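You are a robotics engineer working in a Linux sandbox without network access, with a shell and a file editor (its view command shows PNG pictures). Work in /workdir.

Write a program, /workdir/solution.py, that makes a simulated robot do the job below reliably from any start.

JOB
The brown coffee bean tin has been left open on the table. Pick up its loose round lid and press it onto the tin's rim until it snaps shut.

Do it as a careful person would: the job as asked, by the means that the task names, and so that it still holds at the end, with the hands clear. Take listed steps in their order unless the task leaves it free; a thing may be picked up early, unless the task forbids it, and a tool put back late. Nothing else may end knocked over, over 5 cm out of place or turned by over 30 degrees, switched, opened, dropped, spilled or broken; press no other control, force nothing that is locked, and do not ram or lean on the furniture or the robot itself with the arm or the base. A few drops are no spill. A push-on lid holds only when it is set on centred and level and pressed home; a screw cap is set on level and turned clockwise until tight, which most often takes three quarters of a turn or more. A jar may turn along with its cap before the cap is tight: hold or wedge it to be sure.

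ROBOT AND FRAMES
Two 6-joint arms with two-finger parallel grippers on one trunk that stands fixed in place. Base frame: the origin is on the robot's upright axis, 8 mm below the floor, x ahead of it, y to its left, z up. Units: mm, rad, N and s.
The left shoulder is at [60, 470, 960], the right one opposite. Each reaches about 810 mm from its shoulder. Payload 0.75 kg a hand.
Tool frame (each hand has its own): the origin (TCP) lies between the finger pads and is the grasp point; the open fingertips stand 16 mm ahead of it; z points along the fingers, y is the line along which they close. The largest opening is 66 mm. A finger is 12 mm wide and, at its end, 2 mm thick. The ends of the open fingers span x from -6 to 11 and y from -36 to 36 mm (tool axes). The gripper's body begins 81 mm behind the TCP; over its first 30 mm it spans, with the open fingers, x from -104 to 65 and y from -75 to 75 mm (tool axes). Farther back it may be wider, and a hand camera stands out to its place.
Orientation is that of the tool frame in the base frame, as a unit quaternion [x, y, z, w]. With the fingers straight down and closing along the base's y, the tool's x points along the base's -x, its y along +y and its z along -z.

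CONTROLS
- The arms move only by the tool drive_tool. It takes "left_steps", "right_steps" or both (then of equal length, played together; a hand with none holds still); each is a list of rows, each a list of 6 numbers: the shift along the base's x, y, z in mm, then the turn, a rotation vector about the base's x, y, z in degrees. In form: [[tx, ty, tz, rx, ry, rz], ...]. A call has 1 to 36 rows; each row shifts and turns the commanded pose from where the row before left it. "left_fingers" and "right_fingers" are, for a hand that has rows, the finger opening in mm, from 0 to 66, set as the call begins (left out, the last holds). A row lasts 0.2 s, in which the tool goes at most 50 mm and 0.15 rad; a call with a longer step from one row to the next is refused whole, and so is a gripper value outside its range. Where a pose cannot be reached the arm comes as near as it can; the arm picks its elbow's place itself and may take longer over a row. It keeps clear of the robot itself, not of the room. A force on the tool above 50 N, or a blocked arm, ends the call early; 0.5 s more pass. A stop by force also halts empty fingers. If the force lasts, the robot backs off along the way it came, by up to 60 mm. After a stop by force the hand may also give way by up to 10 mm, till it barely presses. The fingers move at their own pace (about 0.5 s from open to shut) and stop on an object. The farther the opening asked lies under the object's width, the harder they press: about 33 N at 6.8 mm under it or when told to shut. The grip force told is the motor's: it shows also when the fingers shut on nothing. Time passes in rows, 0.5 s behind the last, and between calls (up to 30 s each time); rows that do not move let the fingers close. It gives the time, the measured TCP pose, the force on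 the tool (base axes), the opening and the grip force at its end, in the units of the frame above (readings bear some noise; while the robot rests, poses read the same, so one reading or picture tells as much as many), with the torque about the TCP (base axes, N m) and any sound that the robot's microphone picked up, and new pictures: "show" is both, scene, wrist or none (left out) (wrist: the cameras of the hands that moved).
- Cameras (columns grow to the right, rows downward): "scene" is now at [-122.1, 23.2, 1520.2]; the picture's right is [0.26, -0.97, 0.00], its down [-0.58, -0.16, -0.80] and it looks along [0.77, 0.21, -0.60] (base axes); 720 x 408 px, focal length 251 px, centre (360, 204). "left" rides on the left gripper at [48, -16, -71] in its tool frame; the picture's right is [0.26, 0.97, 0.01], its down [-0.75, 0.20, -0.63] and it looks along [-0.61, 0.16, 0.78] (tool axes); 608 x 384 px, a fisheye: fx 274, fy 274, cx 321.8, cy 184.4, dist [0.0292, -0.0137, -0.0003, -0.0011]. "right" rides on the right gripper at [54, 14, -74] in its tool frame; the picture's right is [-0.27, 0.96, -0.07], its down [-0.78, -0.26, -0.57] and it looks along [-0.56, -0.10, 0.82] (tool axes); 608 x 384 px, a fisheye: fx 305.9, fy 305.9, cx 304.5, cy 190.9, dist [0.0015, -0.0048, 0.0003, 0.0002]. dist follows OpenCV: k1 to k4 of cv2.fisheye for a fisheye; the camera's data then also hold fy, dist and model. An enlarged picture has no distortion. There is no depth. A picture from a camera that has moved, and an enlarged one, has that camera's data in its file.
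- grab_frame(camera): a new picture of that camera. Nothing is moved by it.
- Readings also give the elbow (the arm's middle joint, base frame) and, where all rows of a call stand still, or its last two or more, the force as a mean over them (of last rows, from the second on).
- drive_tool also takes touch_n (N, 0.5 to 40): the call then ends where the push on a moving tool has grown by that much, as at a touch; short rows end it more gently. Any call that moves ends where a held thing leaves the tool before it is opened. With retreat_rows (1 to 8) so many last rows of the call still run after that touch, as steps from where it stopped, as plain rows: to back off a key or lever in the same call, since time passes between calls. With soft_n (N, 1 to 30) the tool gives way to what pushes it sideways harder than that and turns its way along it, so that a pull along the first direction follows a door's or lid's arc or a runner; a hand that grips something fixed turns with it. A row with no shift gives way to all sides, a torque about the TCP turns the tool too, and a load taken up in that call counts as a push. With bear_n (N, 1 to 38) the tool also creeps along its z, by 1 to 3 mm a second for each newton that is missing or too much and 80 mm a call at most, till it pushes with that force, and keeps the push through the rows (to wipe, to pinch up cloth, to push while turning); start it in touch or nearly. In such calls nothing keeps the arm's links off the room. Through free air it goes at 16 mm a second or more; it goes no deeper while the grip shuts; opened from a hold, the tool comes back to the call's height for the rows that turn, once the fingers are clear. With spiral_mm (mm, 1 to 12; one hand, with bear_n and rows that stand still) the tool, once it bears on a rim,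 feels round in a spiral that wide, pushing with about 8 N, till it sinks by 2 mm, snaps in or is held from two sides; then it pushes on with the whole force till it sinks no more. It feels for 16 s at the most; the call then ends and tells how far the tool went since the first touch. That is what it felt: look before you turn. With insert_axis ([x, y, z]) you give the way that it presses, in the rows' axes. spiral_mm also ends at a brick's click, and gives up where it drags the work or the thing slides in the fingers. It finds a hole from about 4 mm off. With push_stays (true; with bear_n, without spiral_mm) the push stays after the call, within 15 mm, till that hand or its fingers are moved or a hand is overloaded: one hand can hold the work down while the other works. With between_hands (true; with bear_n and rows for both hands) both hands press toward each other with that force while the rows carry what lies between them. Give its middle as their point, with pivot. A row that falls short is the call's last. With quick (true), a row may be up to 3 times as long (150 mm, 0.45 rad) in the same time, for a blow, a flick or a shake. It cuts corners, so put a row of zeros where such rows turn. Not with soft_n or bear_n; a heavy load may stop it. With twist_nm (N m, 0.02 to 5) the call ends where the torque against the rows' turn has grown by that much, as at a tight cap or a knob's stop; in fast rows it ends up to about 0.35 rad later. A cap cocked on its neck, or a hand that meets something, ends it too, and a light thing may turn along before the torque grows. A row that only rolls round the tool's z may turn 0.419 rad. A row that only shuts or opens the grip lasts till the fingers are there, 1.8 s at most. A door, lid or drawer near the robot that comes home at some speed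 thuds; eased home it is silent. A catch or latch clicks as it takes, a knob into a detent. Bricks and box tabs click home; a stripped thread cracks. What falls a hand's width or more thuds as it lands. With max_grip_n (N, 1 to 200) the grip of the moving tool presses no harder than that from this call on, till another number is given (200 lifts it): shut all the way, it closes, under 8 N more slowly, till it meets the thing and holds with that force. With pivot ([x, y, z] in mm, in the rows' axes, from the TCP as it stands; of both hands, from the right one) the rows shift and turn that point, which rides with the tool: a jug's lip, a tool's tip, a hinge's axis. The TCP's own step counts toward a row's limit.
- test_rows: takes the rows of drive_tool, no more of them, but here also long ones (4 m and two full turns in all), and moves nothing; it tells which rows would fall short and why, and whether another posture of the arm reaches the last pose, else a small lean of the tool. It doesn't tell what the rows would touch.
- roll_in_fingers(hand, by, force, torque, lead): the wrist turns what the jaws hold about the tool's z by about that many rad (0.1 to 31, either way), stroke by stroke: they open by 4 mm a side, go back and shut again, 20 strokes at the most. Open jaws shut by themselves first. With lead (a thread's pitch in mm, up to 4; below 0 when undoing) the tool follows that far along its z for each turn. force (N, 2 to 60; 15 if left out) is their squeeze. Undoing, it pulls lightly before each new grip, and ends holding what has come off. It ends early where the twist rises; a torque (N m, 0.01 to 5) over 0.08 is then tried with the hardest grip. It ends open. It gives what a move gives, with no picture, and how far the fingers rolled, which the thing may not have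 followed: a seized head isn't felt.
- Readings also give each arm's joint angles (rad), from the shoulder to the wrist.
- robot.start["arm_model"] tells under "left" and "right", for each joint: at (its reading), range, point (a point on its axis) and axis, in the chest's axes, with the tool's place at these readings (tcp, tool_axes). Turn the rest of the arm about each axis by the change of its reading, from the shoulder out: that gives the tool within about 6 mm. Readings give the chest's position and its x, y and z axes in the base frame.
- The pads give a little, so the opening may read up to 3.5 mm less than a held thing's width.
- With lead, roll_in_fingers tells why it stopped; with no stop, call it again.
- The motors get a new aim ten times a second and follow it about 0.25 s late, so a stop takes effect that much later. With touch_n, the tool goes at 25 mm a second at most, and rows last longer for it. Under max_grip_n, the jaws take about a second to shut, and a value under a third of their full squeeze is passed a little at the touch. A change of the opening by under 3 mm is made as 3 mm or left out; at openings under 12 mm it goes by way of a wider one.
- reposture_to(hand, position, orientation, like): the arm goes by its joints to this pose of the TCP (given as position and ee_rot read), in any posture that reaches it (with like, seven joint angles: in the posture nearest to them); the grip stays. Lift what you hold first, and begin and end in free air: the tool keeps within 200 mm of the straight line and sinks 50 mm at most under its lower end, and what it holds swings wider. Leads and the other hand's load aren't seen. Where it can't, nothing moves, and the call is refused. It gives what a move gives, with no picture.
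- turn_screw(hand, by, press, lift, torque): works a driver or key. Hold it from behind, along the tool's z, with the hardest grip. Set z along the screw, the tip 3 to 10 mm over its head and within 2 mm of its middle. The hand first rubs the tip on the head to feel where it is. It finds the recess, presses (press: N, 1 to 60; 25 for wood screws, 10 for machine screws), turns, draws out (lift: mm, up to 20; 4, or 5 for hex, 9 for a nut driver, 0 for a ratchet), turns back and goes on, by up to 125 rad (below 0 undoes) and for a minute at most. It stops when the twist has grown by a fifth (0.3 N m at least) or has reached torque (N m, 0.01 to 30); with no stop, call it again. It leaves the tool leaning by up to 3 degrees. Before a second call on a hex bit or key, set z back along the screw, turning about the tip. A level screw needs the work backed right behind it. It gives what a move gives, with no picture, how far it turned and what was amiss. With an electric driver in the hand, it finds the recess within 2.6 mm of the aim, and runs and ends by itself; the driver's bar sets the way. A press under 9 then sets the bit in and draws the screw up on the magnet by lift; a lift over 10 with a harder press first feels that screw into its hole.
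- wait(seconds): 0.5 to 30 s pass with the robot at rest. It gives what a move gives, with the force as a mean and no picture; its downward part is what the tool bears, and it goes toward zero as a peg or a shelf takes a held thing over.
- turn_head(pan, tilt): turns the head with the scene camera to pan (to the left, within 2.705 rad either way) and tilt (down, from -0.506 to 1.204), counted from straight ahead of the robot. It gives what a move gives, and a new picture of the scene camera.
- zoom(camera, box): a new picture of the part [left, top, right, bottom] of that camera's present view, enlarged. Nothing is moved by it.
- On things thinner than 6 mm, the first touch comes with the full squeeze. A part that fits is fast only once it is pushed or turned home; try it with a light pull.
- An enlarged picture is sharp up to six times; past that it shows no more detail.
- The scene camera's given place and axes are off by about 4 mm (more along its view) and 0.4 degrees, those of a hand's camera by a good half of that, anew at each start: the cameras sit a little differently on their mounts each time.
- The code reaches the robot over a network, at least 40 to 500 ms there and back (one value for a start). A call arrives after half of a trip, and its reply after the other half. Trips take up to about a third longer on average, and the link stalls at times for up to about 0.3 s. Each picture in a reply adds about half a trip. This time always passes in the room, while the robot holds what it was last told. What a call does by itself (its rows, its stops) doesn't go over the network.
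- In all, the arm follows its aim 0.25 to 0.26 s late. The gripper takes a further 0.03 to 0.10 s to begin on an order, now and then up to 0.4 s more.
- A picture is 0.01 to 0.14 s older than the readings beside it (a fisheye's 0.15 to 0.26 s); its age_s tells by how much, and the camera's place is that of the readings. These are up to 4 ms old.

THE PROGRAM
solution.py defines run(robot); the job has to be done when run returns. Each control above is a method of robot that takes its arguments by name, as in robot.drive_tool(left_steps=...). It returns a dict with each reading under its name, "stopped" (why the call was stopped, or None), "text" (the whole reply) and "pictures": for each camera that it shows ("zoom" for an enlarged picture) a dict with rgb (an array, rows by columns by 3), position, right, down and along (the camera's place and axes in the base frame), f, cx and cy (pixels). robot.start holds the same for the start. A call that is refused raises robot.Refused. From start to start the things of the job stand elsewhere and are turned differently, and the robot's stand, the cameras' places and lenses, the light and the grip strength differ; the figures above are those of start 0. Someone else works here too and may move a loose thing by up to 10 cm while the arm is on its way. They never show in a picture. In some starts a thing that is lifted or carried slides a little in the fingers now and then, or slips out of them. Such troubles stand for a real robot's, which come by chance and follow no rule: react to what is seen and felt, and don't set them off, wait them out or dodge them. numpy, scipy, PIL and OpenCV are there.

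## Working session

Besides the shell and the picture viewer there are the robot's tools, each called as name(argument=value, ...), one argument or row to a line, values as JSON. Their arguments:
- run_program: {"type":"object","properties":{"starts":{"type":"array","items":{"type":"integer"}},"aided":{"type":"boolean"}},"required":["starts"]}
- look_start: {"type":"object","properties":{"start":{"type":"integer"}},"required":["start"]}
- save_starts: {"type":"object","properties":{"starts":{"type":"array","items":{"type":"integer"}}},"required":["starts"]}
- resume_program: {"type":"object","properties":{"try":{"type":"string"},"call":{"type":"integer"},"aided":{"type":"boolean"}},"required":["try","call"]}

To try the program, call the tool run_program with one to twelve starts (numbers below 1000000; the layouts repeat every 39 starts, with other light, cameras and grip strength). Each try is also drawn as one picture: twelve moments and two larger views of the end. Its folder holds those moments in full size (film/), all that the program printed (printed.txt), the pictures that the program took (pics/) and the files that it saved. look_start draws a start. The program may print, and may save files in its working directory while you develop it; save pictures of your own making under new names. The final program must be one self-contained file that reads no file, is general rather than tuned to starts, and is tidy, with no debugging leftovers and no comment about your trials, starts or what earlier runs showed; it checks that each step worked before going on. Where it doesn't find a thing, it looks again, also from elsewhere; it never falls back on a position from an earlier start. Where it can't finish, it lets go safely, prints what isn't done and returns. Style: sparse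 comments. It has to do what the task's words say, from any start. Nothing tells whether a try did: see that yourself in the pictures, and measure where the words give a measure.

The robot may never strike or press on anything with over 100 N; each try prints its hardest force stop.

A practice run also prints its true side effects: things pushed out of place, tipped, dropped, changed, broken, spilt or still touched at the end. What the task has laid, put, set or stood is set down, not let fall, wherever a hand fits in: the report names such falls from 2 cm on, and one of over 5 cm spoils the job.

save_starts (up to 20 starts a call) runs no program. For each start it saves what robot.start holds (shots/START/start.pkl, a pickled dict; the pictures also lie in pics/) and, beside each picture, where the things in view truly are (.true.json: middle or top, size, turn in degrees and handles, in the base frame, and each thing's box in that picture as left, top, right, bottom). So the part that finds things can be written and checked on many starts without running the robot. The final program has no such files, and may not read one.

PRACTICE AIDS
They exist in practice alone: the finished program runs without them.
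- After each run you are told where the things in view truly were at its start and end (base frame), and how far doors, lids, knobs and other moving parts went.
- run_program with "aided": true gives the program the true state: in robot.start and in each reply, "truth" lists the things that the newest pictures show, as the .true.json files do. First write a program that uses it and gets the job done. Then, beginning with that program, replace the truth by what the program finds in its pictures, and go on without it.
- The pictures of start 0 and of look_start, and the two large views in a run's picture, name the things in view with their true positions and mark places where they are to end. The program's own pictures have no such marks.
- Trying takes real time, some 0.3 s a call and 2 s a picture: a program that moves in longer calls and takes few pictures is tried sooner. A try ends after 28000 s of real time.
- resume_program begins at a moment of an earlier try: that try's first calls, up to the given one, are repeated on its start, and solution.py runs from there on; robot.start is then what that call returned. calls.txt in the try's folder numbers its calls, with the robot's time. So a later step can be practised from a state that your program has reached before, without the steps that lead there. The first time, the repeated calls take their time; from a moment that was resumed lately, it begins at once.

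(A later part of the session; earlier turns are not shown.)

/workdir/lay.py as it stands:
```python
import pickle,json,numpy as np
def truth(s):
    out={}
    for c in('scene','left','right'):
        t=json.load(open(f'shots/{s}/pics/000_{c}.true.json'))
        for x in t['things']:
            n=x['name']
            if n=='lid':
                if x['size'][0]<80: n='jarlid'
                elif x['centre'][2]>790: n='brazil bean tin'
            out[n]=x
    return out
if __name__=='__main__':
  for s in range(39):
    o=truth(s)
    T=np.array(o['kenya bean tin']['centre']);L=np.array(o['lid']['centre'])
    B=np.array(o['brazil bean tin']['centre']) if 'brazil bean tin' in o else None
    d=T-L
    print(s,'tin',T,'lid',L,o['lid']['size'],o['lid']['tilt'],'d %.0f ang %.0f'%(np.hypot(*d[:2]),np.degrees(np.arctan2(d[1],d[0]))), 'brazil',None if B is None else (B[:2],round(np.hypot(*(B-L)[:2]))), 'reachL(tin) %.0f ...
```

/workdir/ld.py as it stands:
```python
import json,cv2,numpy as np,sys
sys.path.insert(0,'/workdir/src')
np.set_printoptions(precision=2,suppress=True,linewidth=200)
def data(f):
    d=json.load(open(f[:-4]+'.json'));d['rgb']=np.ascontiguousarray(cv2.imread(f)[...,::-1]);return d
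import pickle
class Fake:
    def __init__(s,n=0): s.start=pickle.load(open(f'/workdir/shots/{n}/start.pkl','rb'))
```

```bash
cd /workdir && cat src/e_task.py; cat src/dbg.py src/dbg2.py; ls src runs | head -80
```

```text
class Job(Rig, Scene):
    def __init__(self, robot):
        Rig.__init__(self, robot)
        Scene.__init__(self, self.arms)

    def travel(self, arm, goal, fingers=None, load=None):
        opening = max(arm.opening, fingers or 0)
        arm.follow(self.route(arm, goal, opening, load), fingers=fingers, free=arm.aim_known)

    def rest(self, arm):
        if np.abs(arm.q - arm.rest).max() > 0.1:
            self.travel(arm, arm.rest)
        if not arm.aim_known:
            arm.settle()

    def look_closely(self, drum, shift, hide=None):
        view = self.scene_view(drum.hull(), 16)
        return fit(view, drum, shift, hidden=hide and view.cover(hide.hull(), 4))

    def survey(self):
        self.turn_head(0.0, 0.86)
        view = self.scene_view([[250, 430, 720], [250, -430, 720], [850, 0, 850]])
        tin = find_tin(view, 840)
        if tin is None:
            raise Setback("the open brown tin is not in sight")
        self.tin = self.look_closely(tin, 8)
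        lid = find_lid(view, self.tin)
        if lid is None:
            raise Setback("the lid is not in sight")
        self.lid = lid
        hidden = view.blind | view.cover(self.tin.hull(), 4) | view.cover(lid.hull(), 4)
        self.edge = find_edge(view, lid.p, self.tin.p[2] - self.tin.height, hidden)
        self.others = find_other_tins(view, self.tin, self.edge, hidden)

    def see_lid(self, arm, lid, shift):
        view = self.hand_view(arm)
        found = fit(view, lid, shift, 3 * DEG, hidden=view.cover(self.tin.hull(), 10))
        if found.support < 0.6 or found.seen < 0.3:
            raise Setback("the lid is not where it was")
        return view, found

    def touch(self, arm, p):
        """Let the fingertips down on what lies at about p, till they bear on it lightly."""
        arm.go(p + 9 * UP, step=6)
        while arm.p[2] > p[2] - 14:
            before = arm.p[2]
            arm.go(np.r_[p[:2], before - 1], step=0.6, push=-3 * UP)
            if before - arm.p[2] < 1:
                return
        raise Setback("the fingers met nothing")

    def slide(self, spot):
        arm, q, offset = self.plan_slide(spot)[1]
        R = arm.pose(q)[1]
        offset = offset - TIP * R[:, 2]
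        self.travel(arm, q, fingers=0)
        lid = arm.calibrate(self.see_lid(arm, self.lid, 14)[1], self.lid)
        self.note("high", arm, lid.p - self.lid.p, lid.axis / DEG, arm.zero / DEG)
        arm.go(lid.p + offset + 40 * UP, R)
        view, lid = self.see_lid(arm, lid, 4)
        edge = self.edge.moved(lid.p - self.lid.p).moved(0, turn_between(UP, lid.axis), lid.p)
        edge = fit(view, edge, [8, 8, 0], yaw=2 * DEG, hidden=view.cover(lid.hull(), 5))
        if edge.support < 0.5:
            raise Setback("the table's edge is not in sight")
        move = flat(spot - self.lid.p) - (edge.depth(lid.p) - self.edge.depth(self.lid.p)) * self.edge.inward
        self.note("slide", arm, edge.depth(lid.p), self.edge.depth(self.lid.p), edge.depth(view.p), lid.p - self.lid.p, lid.axis / DEG)
        self.touch(arm, lid.p + offset)
        self.note("touch", arm, arm.p - offset - lid.p)
        end = arm.p + move
        arm.go(arm.p, push=-5 * UP)
        arm.go(end, step=4, push=2 * unit(move) - 5 * UP)
        self.note("slid", arm)
        arm.go(arm.p + 8 * UP, step=3, free=False)
        arm.shift(32 * UP)
        view, lid = self.see_lid(arm, lid.moved(move), 6)
        self.note("after", arm, edge.depth(lid.p))
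        self.rest(arm)
        self.lid = self.look_closely(self.lid.moved(move), [8, 8, 1], self.tin)
        self.edge = self.edge.moved((self.edge.depth(self.lid.p) - edge.depth(lid.p)) * self.edge.inward)

    def pick(self):
        _, arm, q = self.plan_grasp([(0, self.lid.p)])
        R = arm.pose(q)[1]
        self.travel(arm, q, fingers=JAWS_READY)
        lid = arm.calibrate(self.see_lid(arm, self.lid, 14)[1], self.lid)
        self.note("far", arm, lid.p - self.lid.p, lid.axis / DEG, arm.zero / DEG)
        arm.go(self.grasp_places(lid, R)[1], R)
        lid = arm.calibrate(self.see_lid(arm, lid, 4)[1], self.lid)
        self.note("near", arm, lid.p - self.lid.p, lid.axis / DEG, arm.zero / DEG)
        ready, around, grip, lifted = self.grasp_places(lid, R)[2:]
        arm.go(ready, R, step=6)
        arm.go(around, step=5)
        arm.go(grip, step=5)
        arm.grip(0, 3)
        self.hand_view(arm)
        self.note("gripped", arm)
        arm.go(lifted, step=6)
        if arm.opening < 6:
            raise Setback("the lid slipped out")
        side = np.sign(R[2, 1])
        level = attitude(bearing(R[:, 2]), 0, side)
        load = Drum(flat(lid.p - around) @ level + [0, side * 6, 0], lid.radius, lid.height, level.T)
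        self.note("guess", arm, load.p)
        return arm, self.see_load(arm, self.hand_view(arm), load)

    def see_load(self, arm, view, load, hidden=None):
        lid = fit(view, load.held_at(arm.p, arm.R), [5, 5, 3], 3 * DEG, hidden=hidden)
        load = lid.moved(-arm.p, rotvec(arm.R.T), arm.p)
        self.note("load", arm, load.p, load.axis / DEG, lid.support)
        return load

    def hook_pose(self, arm, load, tin, beyond, height, slant=LID_SLANT):
        """The tool's pose that has the lid's low, far side so far beyond its seat and above the rim."""
        far = unit(flat(arm.R @ (load.p - [2, 0, TIP - BITE])))
        axis = np.cos(slant) * UP + np.sin(slant) * far
        R = rot(turn_between(arm.R @ load.axis, axis)) @ arm.R
        low = R @ load.p + load.radius * (np.cos(slant) * far - np.sin(slant) * UP) - load.height * axis
        return tin.p + (load.radius + beyond) * far + height * UP - low, R

    def place(self, arm, load):
        self.travel(arm, self.plan_placing(arm, load)[1], load=load)
        tin = self.tin
        for shift, height in ((14, 18), (3, 8)):
            view = self.hand_view(arm)
            tin = fit(view, tin, shift, 3 * DEG, hidden=view.cover(load.held_at(arm.p, arm.R).hull(), 8))
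            load = self.see_load(arm, view, load, view.cover(tin.hull(), 4))
            self.note("tin", arm, tin.p - self.tin.p, tin.axis / DEG, tin.support)
            tin = arm.calibrate(tin, self.tin)
            arm.go(*self.hook_pose(arm, load, tin, 7, height), step=6)
        for beyond, height, slant in ((7, -5, 13), (-3, -5, 13), (-3, -7, 11)):
            arm.go(*self.hook_pose(arm, load, tin, beyond, height, slant * DEG), step=2, free=False)
            self.hand_view(arm)
            self.note("hook", arm)
        arm.grip(18)
        self.hand_view(arm)
        self.note("open", arm)
        arm.shift(-30 * unit(flat(arm.R[:, 2])), step=4)
        self.hand_view(arm)
        self.note("back", arm)

    def press(self):
        arm, q, _ = self.plan_touch([self.tin.p + 8 * UP], [0 * UP], tin=False)[1]
        R = arm.pose(q)[1]
        for other in self.arms:
            if other is not arm:
                self.rest(other)
        self.travel(arm, q, fingers=0)
        self.scene_view(self.tin.hull(), 8)
        known = self.lid.moved(self.tin.p + 5 * UP - self.lid.p)
        lid = fit(self.hand_view(arm), known, 12, 4 * DEG)
        self.note("top", arm, lid.p - known.p, lid.axis / DEG, lid.support)
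        arm.go(lid.p - TIP * R[:, 2] + 35 * UP, R)
        lid = fit(self.hand_view(arm), lid, 4, 4 * DEG)
        self.note("top", arm, lid.p - known.p, lid.axis / DEG, lid.support)
        p = lid.p - TIP * R[:, 2] - 2 * R[:, 0]
        self.touch(arm, p)
        for force in (6, 9, 12, 15, 18, 22, 26):
            arm.go(np.r_[p[:2], arm.p[2]], push=-force * UP)
            if any("snap" in sound for sound in self.sounds):
                break
        self.note("pressed", arm, force, arm.p - p)
        for share in (0.6, 0.2):
            arm.go(np.r_[p[:2], arm.p[2]], push=-share * force * UP)
        arm.go(arm.p + 10 * UP, step=3, free=False)
        self.rest(arm)
        self.scene_view(self.tin.hull(), 8)
        self.note("end")

    def note(self, *what):
        pass

    def run(self):
        for arm in self.arms:
            self.rest(arm)
        self.survey()
        self.slide(self.plan_grasp(self.edge_spots())[0])
        self.place(*self.pick())
        self.press()


def run(robot):
    Job(robot).run()

np.set_printoptions(precision=1,suppress=True,linewidth=200)
TR={}
def tr(r):
    for x in r.get('truth',[]):
        if x['name'].startswith('kenya'): TR['tin']=x
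        if x['name'].startswith('brazil'): TR['other']=x
    for x in r.get('truth',[]):
        if x['name']=='lid' and max(x['size'])>80 and not ('other' in TR and norm(np.subtract(x['centre'],TR['other']['centre'])[:2])<10):
            if x['centre'][2]<800 or 'other' in TR or 'lid' not in TR or norm(np.subtract(x['centre'],TR['lid']['centre']))<100: TR['lid']=x
    return TR
def extra(r):
    return [l for l in r['text'].split('\n') if l and not l.startswith(('left_','right_','chest','head','time','left j','right j')) and 'of its own' not in l]
def sh(a,tag=''):
    R=a.R;r=a.rig.last
    t=tr(r)
    print(tag,'t',r['time_s'],'p',a.p,'err',a.p-a.pose(a.goal)[0],'dq',(1e3*(a.q-a.goal)).round().astype(int),'dip %.1f'%(-np.degrees(np.arcsin(R[2,2]))),'F',a.read('force').round().astype(int),'w',a.opening,extra(r) or '',[(k,[int(v) for v in t[k]['centre']],t[k]['tilt']) for k in('lid','tin') if k in t])
def zm(rig,P,w=35):
    cam=View(rig.call('grab_frame',camera='scene')['pictures']['scene']) if not hasattr(rig,'cam') else rig.cam
    tr(rig.last)
    rig.cam=cam
    u,v=cam.project(P)
    return rig.call('zoom',camera='scene',box=[u-w,v-w,u+w,v+w])
def bear(A,pts,M,fs):
    rows=[]
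    for P,ff in zip(pts,fs):
        q=A.solve(P,M,A.q);A.goal=q
        lo,hi=A.band(q)
        p,Rr=A.pose(q+lo+(hi-lo)*(A.lean+1)/2+A.strain(q,ff))
        rows.append([*(p-A.aim[0]),*rotvec(Rr@A.aim[1].T)/DEG]);A.aim=p,Rr
    return extra(A.rig.call('drive_tool',**{A.name+'_steps':np.array(rows).tolist()}))

import pickle
def _f(x):
    if isinstance(x,np.ndarray): return '['+' '.join('%.1f'%v for v in x)+']'
    if isinstance(x,(float,np.floating)): return '%.2f'%x
    return str(x)
LOG=open('log.txt','w')
NC=[0]
def _note(self,tag,arm=None,*what):
    t=TR
    s='#%d %s '%(NC[0],tag)
    if arm: s+='%s p%s err%s F%s w%.1f | '%(arm.name[0],_f(arm.p),_f(arm.p-arm.pose(arm.goal)[0]),arm.read('force').round().astype(int),arm.opening)
    s+=' '.join(_f(x) for x in what)+' || '+' '.join('%s%s/%d'%(k,[int(v) for v in t[k]['centre']],t[k]['tilt']) for k in('lid','tin') if k in t)
    print(s,file=LOG,flush=True)
Job.note=_note
_call=Rig.call
def call(self,name,**k):
    r=_call(self,name,**k);NC[0]+=1;tr(r)
    e=extra(r) if name in('drive_tool','reposture_to') else None
    if e: print('#%d'%NC[0],e,file=LOG,flush=True)
    return r
Rig.call=call
_fit=fit
def fit(view,body,*a,**k):
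    b=_fit(view,body,*a,**k)
    if not hasattr(view,'im'): view.im=np.ascontiguousarray(view.rgb[...,::-1].astype('u1'));view.n=NC[0];view.k=0
    view.im[cv2.morphologyEx(view.blind.astype('u1'),cv2.MORPH_GRADIENT,np.ones((2,2)))>0]=(255,0,255)
    c=(0,255,0) if b.support>0.6 else (0,0,255)
    for u in b.trace(view)[1]: cv2.circle(view.im,tuple(int(x) for x in np.clip(u*16,-1e5,1e5)),12,c,-1,cv2.LINE_AA,4)
    cv2.putText(view.im,'%s %.2f %.2f'%(type(b).__name__,b.support,b.seen),(3,34+14*view.k),0,.45,c,1);view.k+=1
    cv2.imwrite('fit%03d.jpg'%view.n,view.im,[cv2.IMWRITE_JPEG_QUALITY,92])
    return b
runs:
005_start4
006_start0
007_start0
008_start0
009_start0
010_start0
010_start1
010_start2
011_start0
011_start21
011_start9
012_start1
012_start12
012_start13
012_start15
012_start21
012_start22
012_start24
012_start25
012_start27
012_start29
012_start36
012_start37
013_start1
013_start36
014_start0
015_start0
016_start0
017_start0
018_start0
018_start15
018_start4
019_start0
019_start15
019_start4

src:
a_head.py
b_vision.py
base.py
c_arm.py
d_plan.py
dbg.py
dbg2.py
e_task.py
exp.py
```

```bash
cd /workdir && for s in 0 4 15; do echo == $s; cat runs/019_start$s/log.txt; done; cat runs/019_start0/calls.txt | tail -50; cat runs/019_start0/printed.txt | tail -20; cat src/exp.py; cat lib.py mont.py
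```

```text
== 0
#9 high l p[523.9 75.9 831.2] err[-3.1 -3.3 0.5] F[-19  17   2] w0.0 | [1.1 -0.7 0.5] [0.8 -0.5 57.3] [0.1 0.1 0.2 -0.2 -0.9 -0.3] || lid[517, 74, 734]/0 tin[528, -124, 786]/0
#11 slide l p[525.6 78.5 788.3] err[-1.5 -1.7 0.4] F[ 2 -2  5] w0.0 | 62.33 66.75 78.75 [1.4 -0.8 1.3] [1.8 0.0 57.3] || lid[517, 74, 734]/0 tin[528, -124, 786]/0
#14 touch l p[528.8 80.3 752.0] err[1.4 0.4 0.7] F[-15  12  10] w0.0 | [1.4 0.4 3.3] || lid[518, 73, 734]/0 tin[528, -124, 786]/0
#16 slid l p[489.2 53.2 752.4] err[1.9 2.4 0.4] F[ 19 -16  -3] w0.0 |  || lid[481, 47, 734]/0 tin[528, -124, 786]/0
#19 after l p[491.8 51.7 798.2] err[2.5 -1.5 5.8] F[ 18 -18  -7] w0.0 | 23.98 || lid[480, 47, 734]/0 tin[528, -124, 786]/0
#23 far r p[404.2 13.1 771.2] err[-2.1 -0.5 -0.4] F[ -5 -11   9] w32.0 | [-1.1 -1.6 1.6] [0.5 -0.1 57.3] [0.1 0.5 -0.2 -2.5 1.3 -1.7] || lid[480, 47, 734]/0 tin[528, -124, 786]/0
#25 near r p[419.4 11.3 751.8] err[-0.1 -0.8 -1.3] F[ -7 -13  10] w32.0 | [-0.9 -0.9 1.1] [0.3 0.2 57.3] [-0.0 0.8 -0.3 -3.2 1.3 -1.6] || lid[480, 47, 734]/0 tin[528, -124, 786]/0
#30 gripped r p[448.1 27.0 761.8] err[2.3 0.1 5.2] F[  8  14 -11] w9.5 |  || lid[485, 49, 749]/21 tin[528, -124, 786]/0
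#31 guess r p[466.4 39.8 785.5] err[-1.0 0.4 -1.1] F[-3 -4 -9] w8.5 | [2.0 6.0 47.4] || lid[498, 60, 766]/33 tin[528, -124, 786]/0
#32 load r p[466.4 39.8 785.5] err[-1.0 0.4 -1.1] F[-3 -4 -9] w8.5 | [2.7 1.7 45.1] [4.9 56.7 6.6] 0.62 || lid[498, 60, 766]/33 tin[528, -124, 786]/0
#34 load r p[493.6 -150.3 918.7] err[0.3 -0.3 0.1] F[4 2 7] w8.5 | [2.4 -1.1 50.8] [5.5 56.3 9.3] 0.86 || lid[526, -125, 906]/25 tin[528, -124, 786]/0
#34 tin r p[493.6 -150.3 918.7] err[0.3 -0.3 0.1] F[4 2 7] w8.5 | [0.0 -3.1 -4.2] [0.7 1.4 57.3] 0.89 || lid[526, -125, 906]/25 tin[528, -124, 786]/0
#36 load r p[496.1 -147.3 882.5] err[-0.9 -0.7 -1.9] F[-10  -6   9] w8.5 | [2.0 -2.8 52.5] [4.2 56.2 10.4] 0.83 || lid[531, -122, 872]/18 tin[528, -124, 786]/0
#36 tin r p[496.1 -147.3 882.5] err[-0.9 -0.7 -1.9] F[-10  -6   9] w8.5 | [-2.9 -0.3 0.9] [-0.2 -0.9 57.3] 0.92 || lid[531, -122, 872]/18 tin[528, -124, 786]/0
#39 hook r p[495.1 -148.8 867.1] err[1.2 -0.4 5.0] F[-8 -7 11] w8.5 |  || lid[530, -124, 860]/14 tin[529, -123, 786]/1
#41 hook r p[488.4 -153.3 867.8] err[2.6 1.0 5.8] F[ 11   6 -10] w8.5 |  || lid[523, -129, 861]/15 tin[525, -126, 786]/0
#43 hook r p[486.7 -154.3 861.8] err[1.6 0.6 5.1] F[-7 -4 11] w8.5 |  || lid[522, -130, 858]/11 tin[524, -126, 786]/0
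#45 open r p[485.9 -155.3 855.6] err[0.8 -0.4 -1.1] F[-5 -5  8] w18.4 |  || lid[521, -130, 853]/4 tin[524, -126, 786]/0
#47 back r p[462.9 -171.8 855.9] err[2.0 0.9 -0.9] F[  9   8 -14] w18.4 |  || lid[502, -142, 852]/5 tin[524, -126, 786]/0
#51 top r p[525.2 -122.4 947.2] err[1.0 1.1 0.6] F[-23 -16  -6] w9.9 | [20.1 -24.0 -28.2] [3.5 -1.2 57.2] 0.85 || lid[526, -96, 907]/109 tin[540, -140, 786]/0
#53 top r p[544.7 -145.3 865.2] err[0.3 2.2 -0.3] F[5 5 6] w8.8 | [18.8 -17.0 -26.3] [3.4 -2.7 57.1] 0.17 || lid[553, -108, 841]/129 tin[516, -151, 786]/0
#63 pressed r p[543.2 -137.6 854.4] err[1.4 1.3 -0.6] F[-23 -16  32] w8.8 | 26 [1.4 1.3 22.0] || lid[552, -101, 830]/128 tin[511, -156, 786]/1
#68 end  || lid[326, -476, 1053]/111 tin[519, -152, 786]/0
== 4
#9 high r p[453.5 -11.9 817.2] err[-1.3 -0.2 0.1] F[-15 -18   2] w0.0 | [-3.2 -4.5 1.3] [-1.3 -2.5 57.2] [0.2 0.9 -0.2 -2.5 -1.0 -0.3] || lid[433, -19, 725]/0 tin[442, -218, 777]/0
#11 slide r p[444.8 -15.2 779.4] err[-1.1 -0.4 -0.9] F[2 4 5] w0.0 | 67.65 69.49 99.50 [-2.6 -7.1 0.4] [1.3 -3.8 57.2] || lid[433, -19, 725]/0 tin[442, -218, 777]/0
#14 touch r p[447.0 -15.7 743.5] err[0.4 1.7 0.4] F[ 8 12 10] w0.0 | [0.4 1.7 4.1] || lid[434, -19, 725]/0 tin[442, -218, 777]/0
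#16 slid r p[398.1 6.9 744.1] err[1.8 -0.2 0.6] F[14 16 -3] w0.0 |  || lid[392, 2, 725]/0 tin[442, -218, 777]/0
#19 after r p[399.0 6.7 783.6] err[1.0 -0.2 -0.5] F[13 20 -8] w0.0 | 24.93 || lid[391, 3, 725]/0 tin[442, -218, 777]/0
#23 far r p[325.8 -23.3 764.7] err[0.9 -1.4 1.0] F[-4 -8 10] w31.8 | [-3.6 -6.7 2.9] [-0.3 -0.9 57.3] [0.7 1.3 -1.8 -5.6 1.8 -1.2] || lid[391, 3, 725]/0 tin[442, -218, 777]/0
#25 near r p[340.1 -30.2 746.3] err[0.2 -0.7 -0.5] F[-5 -6 10] w31.8 | [-2.5 -3.7 1.8] [-0.1 -0.2 57.3] [0.7 1.4 -2.8 -5.8 3.2 -1.4] || lid[391, 3, 725]/0 tin[442, -218, 777]/0
#30 gripped r p[361.8 -9.3 754.7] err[0.8 1.5 4.9] F[  6  10 -11] w11.1 |  || lid[396, 7, 742]/22 tin[442, -218, 777]/0
#31 guess r p[384.0 1.5 781.2] err[0.8 0.6 1.4] F[ -4  -3 -10] w10.7 | [-24.1 6.0 39.1] || lid[416, 18, 766]/25 tin[442, -218, 777]/0
#32 load r p[384.0 1.5 781.2] err[0.8 0.6 1.4] F[ -4  -3 -10] w10.7 | [-22.0 2.9 37.3] [1.2 57.3 0.0] 0.18 || lid[416, 18, 766]/25 tin[442, -218, 777]/0
#34 load r p[406.1 -209.8 906.5] err[-0.4 0.0 0.6] F[  9   8 -12] w10.7 | [-21.7 1.2 36.2] [2.4 57.2 0.1] 0.17 || lid[444, -214, 896]/16 tin[442, -218, 777]/0
#34 tin r p[406.1 -209.8 906.5] err[-0.4 0.0 0.6] F[  9   8 -12] w10.7 | [-0.5 -3.5 3.7] [0.3 -0.0 57.3] 0.93 || lid[444, -214, 896]/16 tin[442, -218, 777]/0
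#36 load r p[418.0 -210.7 882.6] err[0.0 -0.0 1.6] F[-8 -3  9] w10.7 | [-21.7 1.5 36.4] [1.5 57.3 -0.2] 0.18 || lid[456, -216, 874]/17 tin[442, -218, 777]/0
#36 tin r p[418.0 -210.7 882.6] err[0.0 -0.0 1.6] F[-8 -3  9] w10.7 | [-2.1 -0.8 -0.1] [0.6 0.6 57.3] 0.91 || lid[456, -216, 874]/17 tin[442, -218, 777]/0
#39 hook r p[417.5 -210.7 857.0] err[-0.7 -0.3 -0.0] F[-6 -4 10] w10.7 |  || lid[456, -216, 849]/17 tin[442, -218, 777]/0
#41 hook r p[408.8 -211.4 858.0] err[0.6 -1.1 1.0] F[  7   4 -15] w10.7 |  || lid[447, -217, 850]/17 tin[442, -218, 777]/0
#43 hook r p[407.5 -211.7 851.5] err[0.3 -1.5 -0.5] F[-4 -6 10] w10.7 |  || lid[446, -218, 846]/15 tin[442, -218, 777]/0
#45 open r p[407.5 -211.6 851.8] err[0.3 -1.4 -0.3] F[-2 -4 11] w17.8 |  || lid[447, -218, 843]/17 tin[442, -218, 777]/0
#47 back r p[382.6 -228.2 854.5] err[0.1 -0.9 2.5] F[  6   3 -14] w17.8 |  || lid[448, -224, 838]/11 tin[442, -218, 777]/0
#51 top r p[447.5 -208.1 935.4] err[1.1 1.3 -1.4] F[-12  -8  -3] w0.0 | [9.5 -22.7 10.4] [1.7 -1.6 57.2] 0.91 || lid[448, -224, 838]/11 tin[442, -218, 777]/0
#53 top r p[457.1 -231.2 892.8] err[1.1 0.9 -1.4] F[2 2 7] w0.0 | [10.7 -22.0 8.0] [8.2 -5.5 56.4] 0.92 || lid[448, -224, 838]/11 tin[442, -218, 777]/0
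#63 pressed r p[456.5 -230.0 859.6] err[0.4 -0.2 0.1] F[10  4 25] w0.0 | 26 [0.4 -0.2 2.8] || lid[449, -225, 837]/10 tin[441, -218, 777]/0
#68 end  || lid[449, -225, 838]/11 tin[441, -218, 777]/0
== 15
#9 high l p[585.8 91.8 837.8] err[-1.9 -1.8 1.1] F[-21  16   2] w0.0 | [-0.6 0.6 -0.5] [-0.3 0.4 57.3] [0.1 -0.2 -0.2 -0.3 -0.4 -0.1] || lid[557, 87, 728]/0 tin[455, 48, 780]/0
#11 slide l p[584.2 95.8 785.8] err[-0.6 0.1 -1.0] F[ 2 -1  5] w0.0 | 83.51 83.83 86.81 [-1.8 0.4 -0.2] [-0.7 0.3 57.3] || lid[557, 87, 728]/0 tin[455, 48, 780]/0
#14 touch l p[585.0 96.9 752.7] err[1.3 1.3 1.1] F[-19  14  10] w0.0 | [1.3 1.3 5.7] || lid[557, 86, 728]/0 tin[455, 48, 780]/0
#16 slid l p[559.3 161.4 752.4] err[-0.1 -0.7 -0.3] F[11 -8 -4] w0.0 |  || lid[533, 149, 728]/0 tin[455, 48, 780]/0
#19 after l p[558.9 162.5 792.1] err[-0.4 1.1 -0.3] F[ 1 -1 -8] w0.0 | 20.41 || lid[532, 150, 728]/0 tin[455, 48, 780]/0
#23 far l p[498.0 218.3 775.9] err[0.9 -0.2 0.5] F[ 6 -1  4] w32.0 | [-1.8 0.3 0.4] [-0.1 0.3 57.3] [-0.3 -0.3 -0.6 2.9 1.5 -1.3] || lid[532, 150, 728]/0 tin[455, 48, 780]/0
#25 near l p[487.6 202.1 751.3] err[-4.1 1.3 -2.4] F[-8  3 10] w32.0 | [-0.5 0.4 0.4] [0.1 -0.1 57.3] [-0.3 -0.3 -0.8 3.1 1.7 -1.3] || lid[532, 150, 728]/0 tin[455, 48, 780]/0
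#30 gripped l p[512.1 180.4 749.8] err[2.2 -1.1 5.1] F[  8  -3 -11] w9.6 |  || lid[535, 147, 737]/12 tin[455, 48, 780]/0
#31 guess l p[526.1 162.6 774.3] err[-0.6 -0.5 -0.4] F[-6  4 -8] w8.3 | [2.0 -6.0 47.5] || lid[546, 133, 752]/26 tin[455, 48, 780]/0
#32 load l p[526.1 162.6 774.3] err[-0.6 -0.5 -0.4] F[-6  4 -8] w8.3 | [5.2 -3.0 45.5] [5.9 -56.8 5.1] 0.59 || lid[546, 133, 752]/26 tin[455, 48, 780]/0
#34 load l p[434.3 80.8 915.1] err[0.7 0.5 -1.1] F[ 11  -9 -10] w8.3 | [5.1 0.3 46.7] [5.4 -56.3 9.4] 0.81 || lid[457, 53, 893]/27 tin[455, 48, 780]/0
#34 tin l p[434.3 80.8 915.1] err[0.7 0.5 -1.1] F[ 11  -9 -10] w8.3 | [-5.6 -0.5 0.9] [1.0 0.0 57.3] 0.81 || lid[457, 53, 893]/27 tin[455, 48, 780]/0
#36 load l p[437.3 73.5 882.7] err[-0.3 -0.1 0.1] F[-6  8  8] w8.3 | [4.4 2.9 47.2] [3.1 -56.0 11.5] 0.91 || lid[458, 41, 868]/18 tin[455, 48, 780]/0
#36 tin l p[437.3 73.5 882.7] err[-0.3 -0.1 0.1] F[-6  8  8] w8.3 | [-1.4 3.5 1.1] [-0.7 0.7 57.3] 0.96 || lid[458, 41, 868]/18 tin[455, 48, 780]/0
#39 hook l p[437.7 74.6 859.1] err[0.3 -0.1 -0.4] F[-6  6  9] w8.3 |  || lid[457, 43, 847]/15 tin[455, 48, 780]/0
#41 hook l p[431.8 81.1 861.5] err[0.8 -1.2 2.1] F[  8  -9 -13] w8.3 |  || lid[452, 50, 850]/15 tin[451, 52, 780]/0
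#43 hook l p[431.1 81.9 856.1] err[0.7 -1.1 1.8] F[-7  5  8] w8.3 |  || lid[451, 51, 845]/13 tin[450, 52, 780]/0
#45 open l p[431.0 81.8 855.3] err[0.6 -1.2 1.0] F[-6  5  9] w18.2 |  || lid[452, 50, 842]/11 tin[451, 51, 780]/0
#47 back l p[410.5 103.9 856.8] err[0.5 -1.1 2.5] F[  6  -7 -13] w18.2 |  || lid[435, 69, 844]/13 tin[434, 70, 780]/0
#48 ['heard: thud, thud']
#50 top l p[457.7 42.6 945.9] err[-0.5 -3.9 0.6] F[-17  20  -5] w9.0 | [-28.4 22.3 -23.9] [1.0 2.1 57.2] 0.18 || lid[452, 56, 895]/110 tin[657, 668, 42]/91
#52 top l p[429.6 66.7 869.9] err[-0.1 -2.3 1.5] F[ 16 -16  -4] w9.0 | [-23.5 9.3 -27.9] [0.1 5.9 57.0] 0.09 || lid[422, 81, 819]/110 tin[657, 668, 42]/91
19 33.8 s grab_frame
20 38.4 s drive_tool
21 38.5 s zoom
22 45.0 s drive_tool
23 45.2 s grab_frame
24 47.0 s drive_tool
25 47.2 s grab_frame
26 49.2 s drive_tool
27 51.2 s drive_tool
28 53.5 s drive_tool
29 55.0 s drive_tool
30 55.1 s grab_frame
31 57.5 s drive_tool
32 57.6 s grab_frame
33 61.0 s drive_tool
34 61.1 s grab_frame
35 63.8 s drive_tool
36 63.9 s grab_frame
37 65.6 s drive_tool
38 68.0 s drive_tool
39 68.3 s grab_frame
40 70.7 s drive_tool
41 70.8 s grab_frame
42 73.2 s drive_tool
43 73.3 s grab_frame
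44 74.5 s drive_tool
45 74.6 s grab_frame
46 77.3 s drive_tool
47 77.5 s grab_frame
48 85.5 s drive_tool
49 87.3 s drive_tool
50 87.5 s zoom
51 87.7 s grab_frame
52 90.7 s drive_tool
53 90.8 s grab_frame
54 93.0 s drive_tool
55 97.0 s drive_tool
56 99.5 s drive_tool
57 100.8 s drive_tool
58 102.0 s drive_tool
59 103.3 s drive_tool
60 104.5 s drive_tool
61 105.8 s drive_tool
62 107.0 s drive_tool
63 108.3 s drive_tool
64 109.6 s drive_tool
65 110.8 s drive_tool
66 112.7 s drive_tool
67 117.1 s drive_tool
68 117.2 s zoom
def run(robot):
    rig=Rig(robot);L,R=rig.left,rig.right
    tin=np.array([529,-123,844.])
    zm(rig,tin)
    R.swing(R.solve(R.p+[-10,-10,130],R.R,R.q));sh(R)
    az=bearing(tin-R.shoulder);h=heading(az)
    M=attitude(az,65*DEG,1)
    c=tin+[0,0,3]-14*M[:,2]
    R.swing(R.solve(c+[0,0,90],M,np.array([0,0,1,0,1,1.5])));R.learn()
    R.go(c+[0,0,40],M,fingers=0)
    R.go(c+[0,0,20])
    for dz in (11,7,3,-1):
        R.go(c+[0,0,dz],step=2)
        if R.p[2]-c[2]-dz>3: break
    P=R.p
    zm(rig,tin);sh(R)
    for k in (2,4,6,8,10):
        path=R.line(P-k*h,M,1)
        r=R.follow(path,forces=[-UP*4]*9);e=extra(r)
        zm(rig,tin);sh(R,(k,e))
    R.go(c+[0,0,30],step=2);zm(rig,tin);sh(R);rig.call('grab_frame',camera='right')
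from ld import *
from lay import truth
from mont import mont
import glob,time
for f in sorted(glob.glob('/workdir/src/[a-z]_*.py')): exec(compile(open(f).read(),f,'exec'))
def draw(v,bodies,im=None):
    im=np.ascontiguousarray(v.rgb[...,::-1].astype('u1')) if im is None else im
    im[cv2.morphologyEx(v.blind.astype('u1'),cv2.MORPH_GRADIENT,np.ones((2,2)))>0]=(255,0,255)
    for b,c in zip(bodies,[(0,255,0),(255,255,0),(0,0,255),(255,0,0)]*3):
        if b is not None:
            for u in b.trace(v)[1]: cv2.circle(im,tuple(int(x) for x in np.clip(u*16,-1e5,1e5)),14,c,-1,cv2.LINE_AA,4)
    return im
import sys,cv2,numpy as np,os
def mont(files,out,cols=2,w=720,h=408):
    ims=[]
    for f in files:
        im=cv2.imread(f) if isinstance(f,str) else f
        s=min(w/im.shape[1],h/im.shape[0]);im=cv2.resize(im,None,fx=s,fy=s,interpolation=cv2.INTER_AREA)[:h,:w]
        c=np.zeros((h,w,3),'u1');c[:im.shape[0],:im.shape[1]]=im
        if isinstance(f,str): cv2.putText(c,'/'.join(f.split('/')[-3::2])[:-4],(3,14),0,.45,(0,255,255),1)
        ims.append(c)
    while len(ims)%cols: ims.append(np.zeros((h,w,3),'u1'))
    cv2.imwrite(out,np.vstack([np.hstack(ims[i:i+cols]) for i in range(0,len(ims),cols)]))
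if __name__=='__main__':
    w=int(sys.argv[2]);mont(sys.argv[3:],'/workdir/pics/v.png',int(sys.argv[1]),w,int(w*.6))
```

View /workdir/runs/019_start0/film.png

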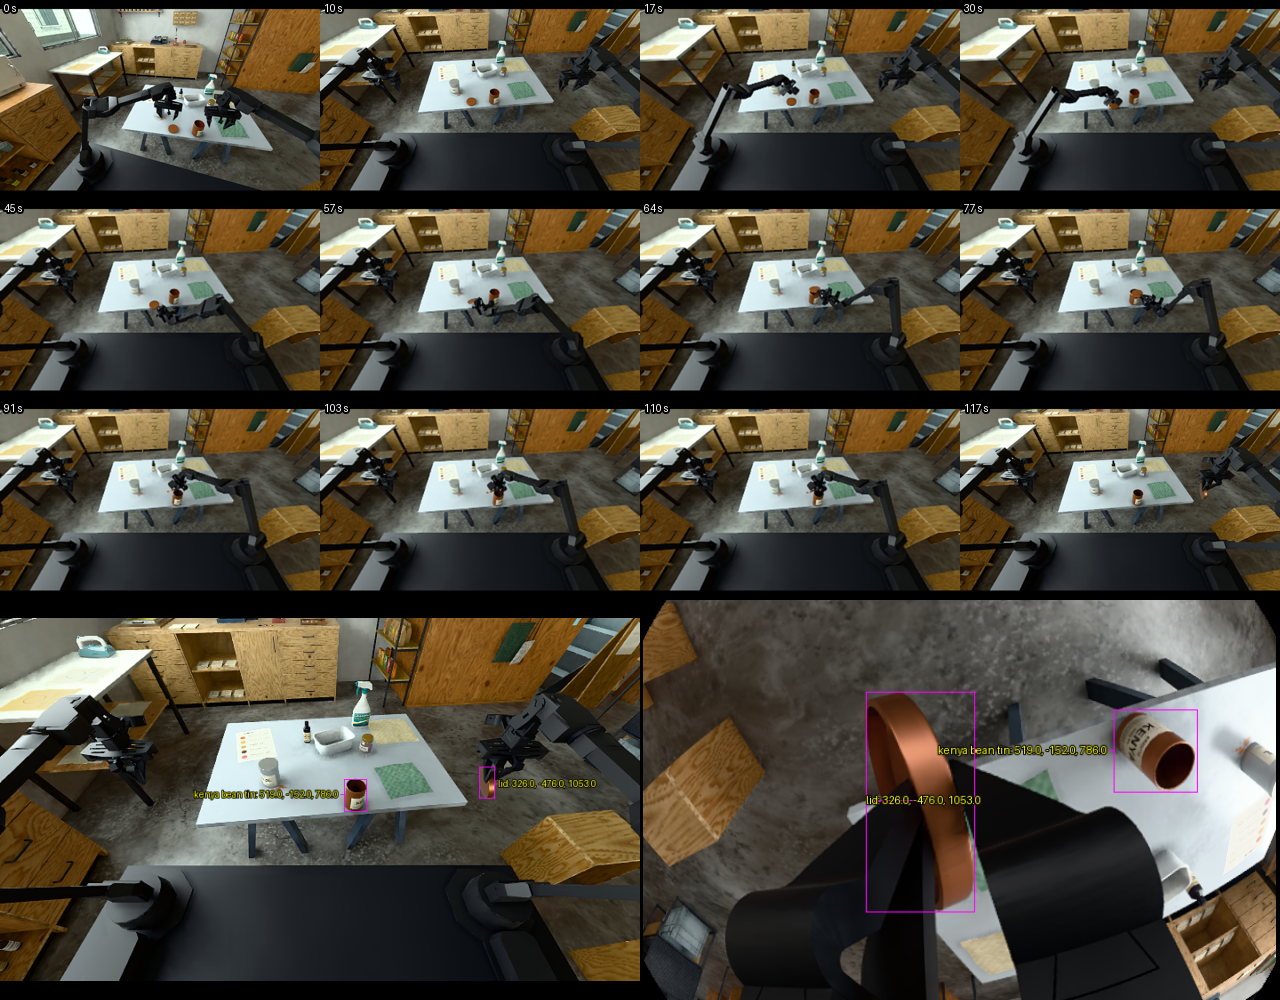

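```bash
cd /workdir && python3 mont.py 3 520 runs/019_start0/fit032.jpg runs/019_start0/fit034.jpg runs/019_start0/fit036.jpg runs/019_start4/fit032.jpg runs/019_start4/fit036.jpg $(ls runs/019_start4/pics/*right.png | tail -3 | head -1) runs/019_start15/fit032.jpg runs/019_start15/fit036.jpg $(ls runs/019_start4/pics/*zoom.png | tail -1); ls runs/019_start4/pics/*.png
```

```text
runs/019_start4/pics/000_left.png
runs/019_start4/pics/000_right.png
runs/019_start4/pics/000_scene.png
runs/019_start4/pics/006_scene.png
runs/019_start4/pics/007_zoom.png
runs/019_start4/pics/008_zoom.png
runs/019_start4/pics/011_right.png
runs/019_start4/pics/013_right.png
runs/019_start4/pics/023_right.png
runs/019_start4/pics/026_zoom.png
runs/019_start4/pics/029_right.png
runs/019_start4/pics/031_right.png
runs/019_start4/pics/037_right.png
runs/019_start4/pics/040_right.png
runs/019_start4/pics/042_right.png
runs/019_start4/pics/045_right.png
runs/019_start4/pics/048_right.png
runs/019_start4/pics/051_right.png
runs/019_start4/pics/053_right.png
runs/019_start4/pics/055_right.png
runs/019_start4/pics/058_right.png
runs/019_start4/pics/062_zoom.png
runs/019_start4/pics/063_right.png
runs/019_start4/pics/065_right.png
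runs/019_start4/pics/084_zoom.png
```

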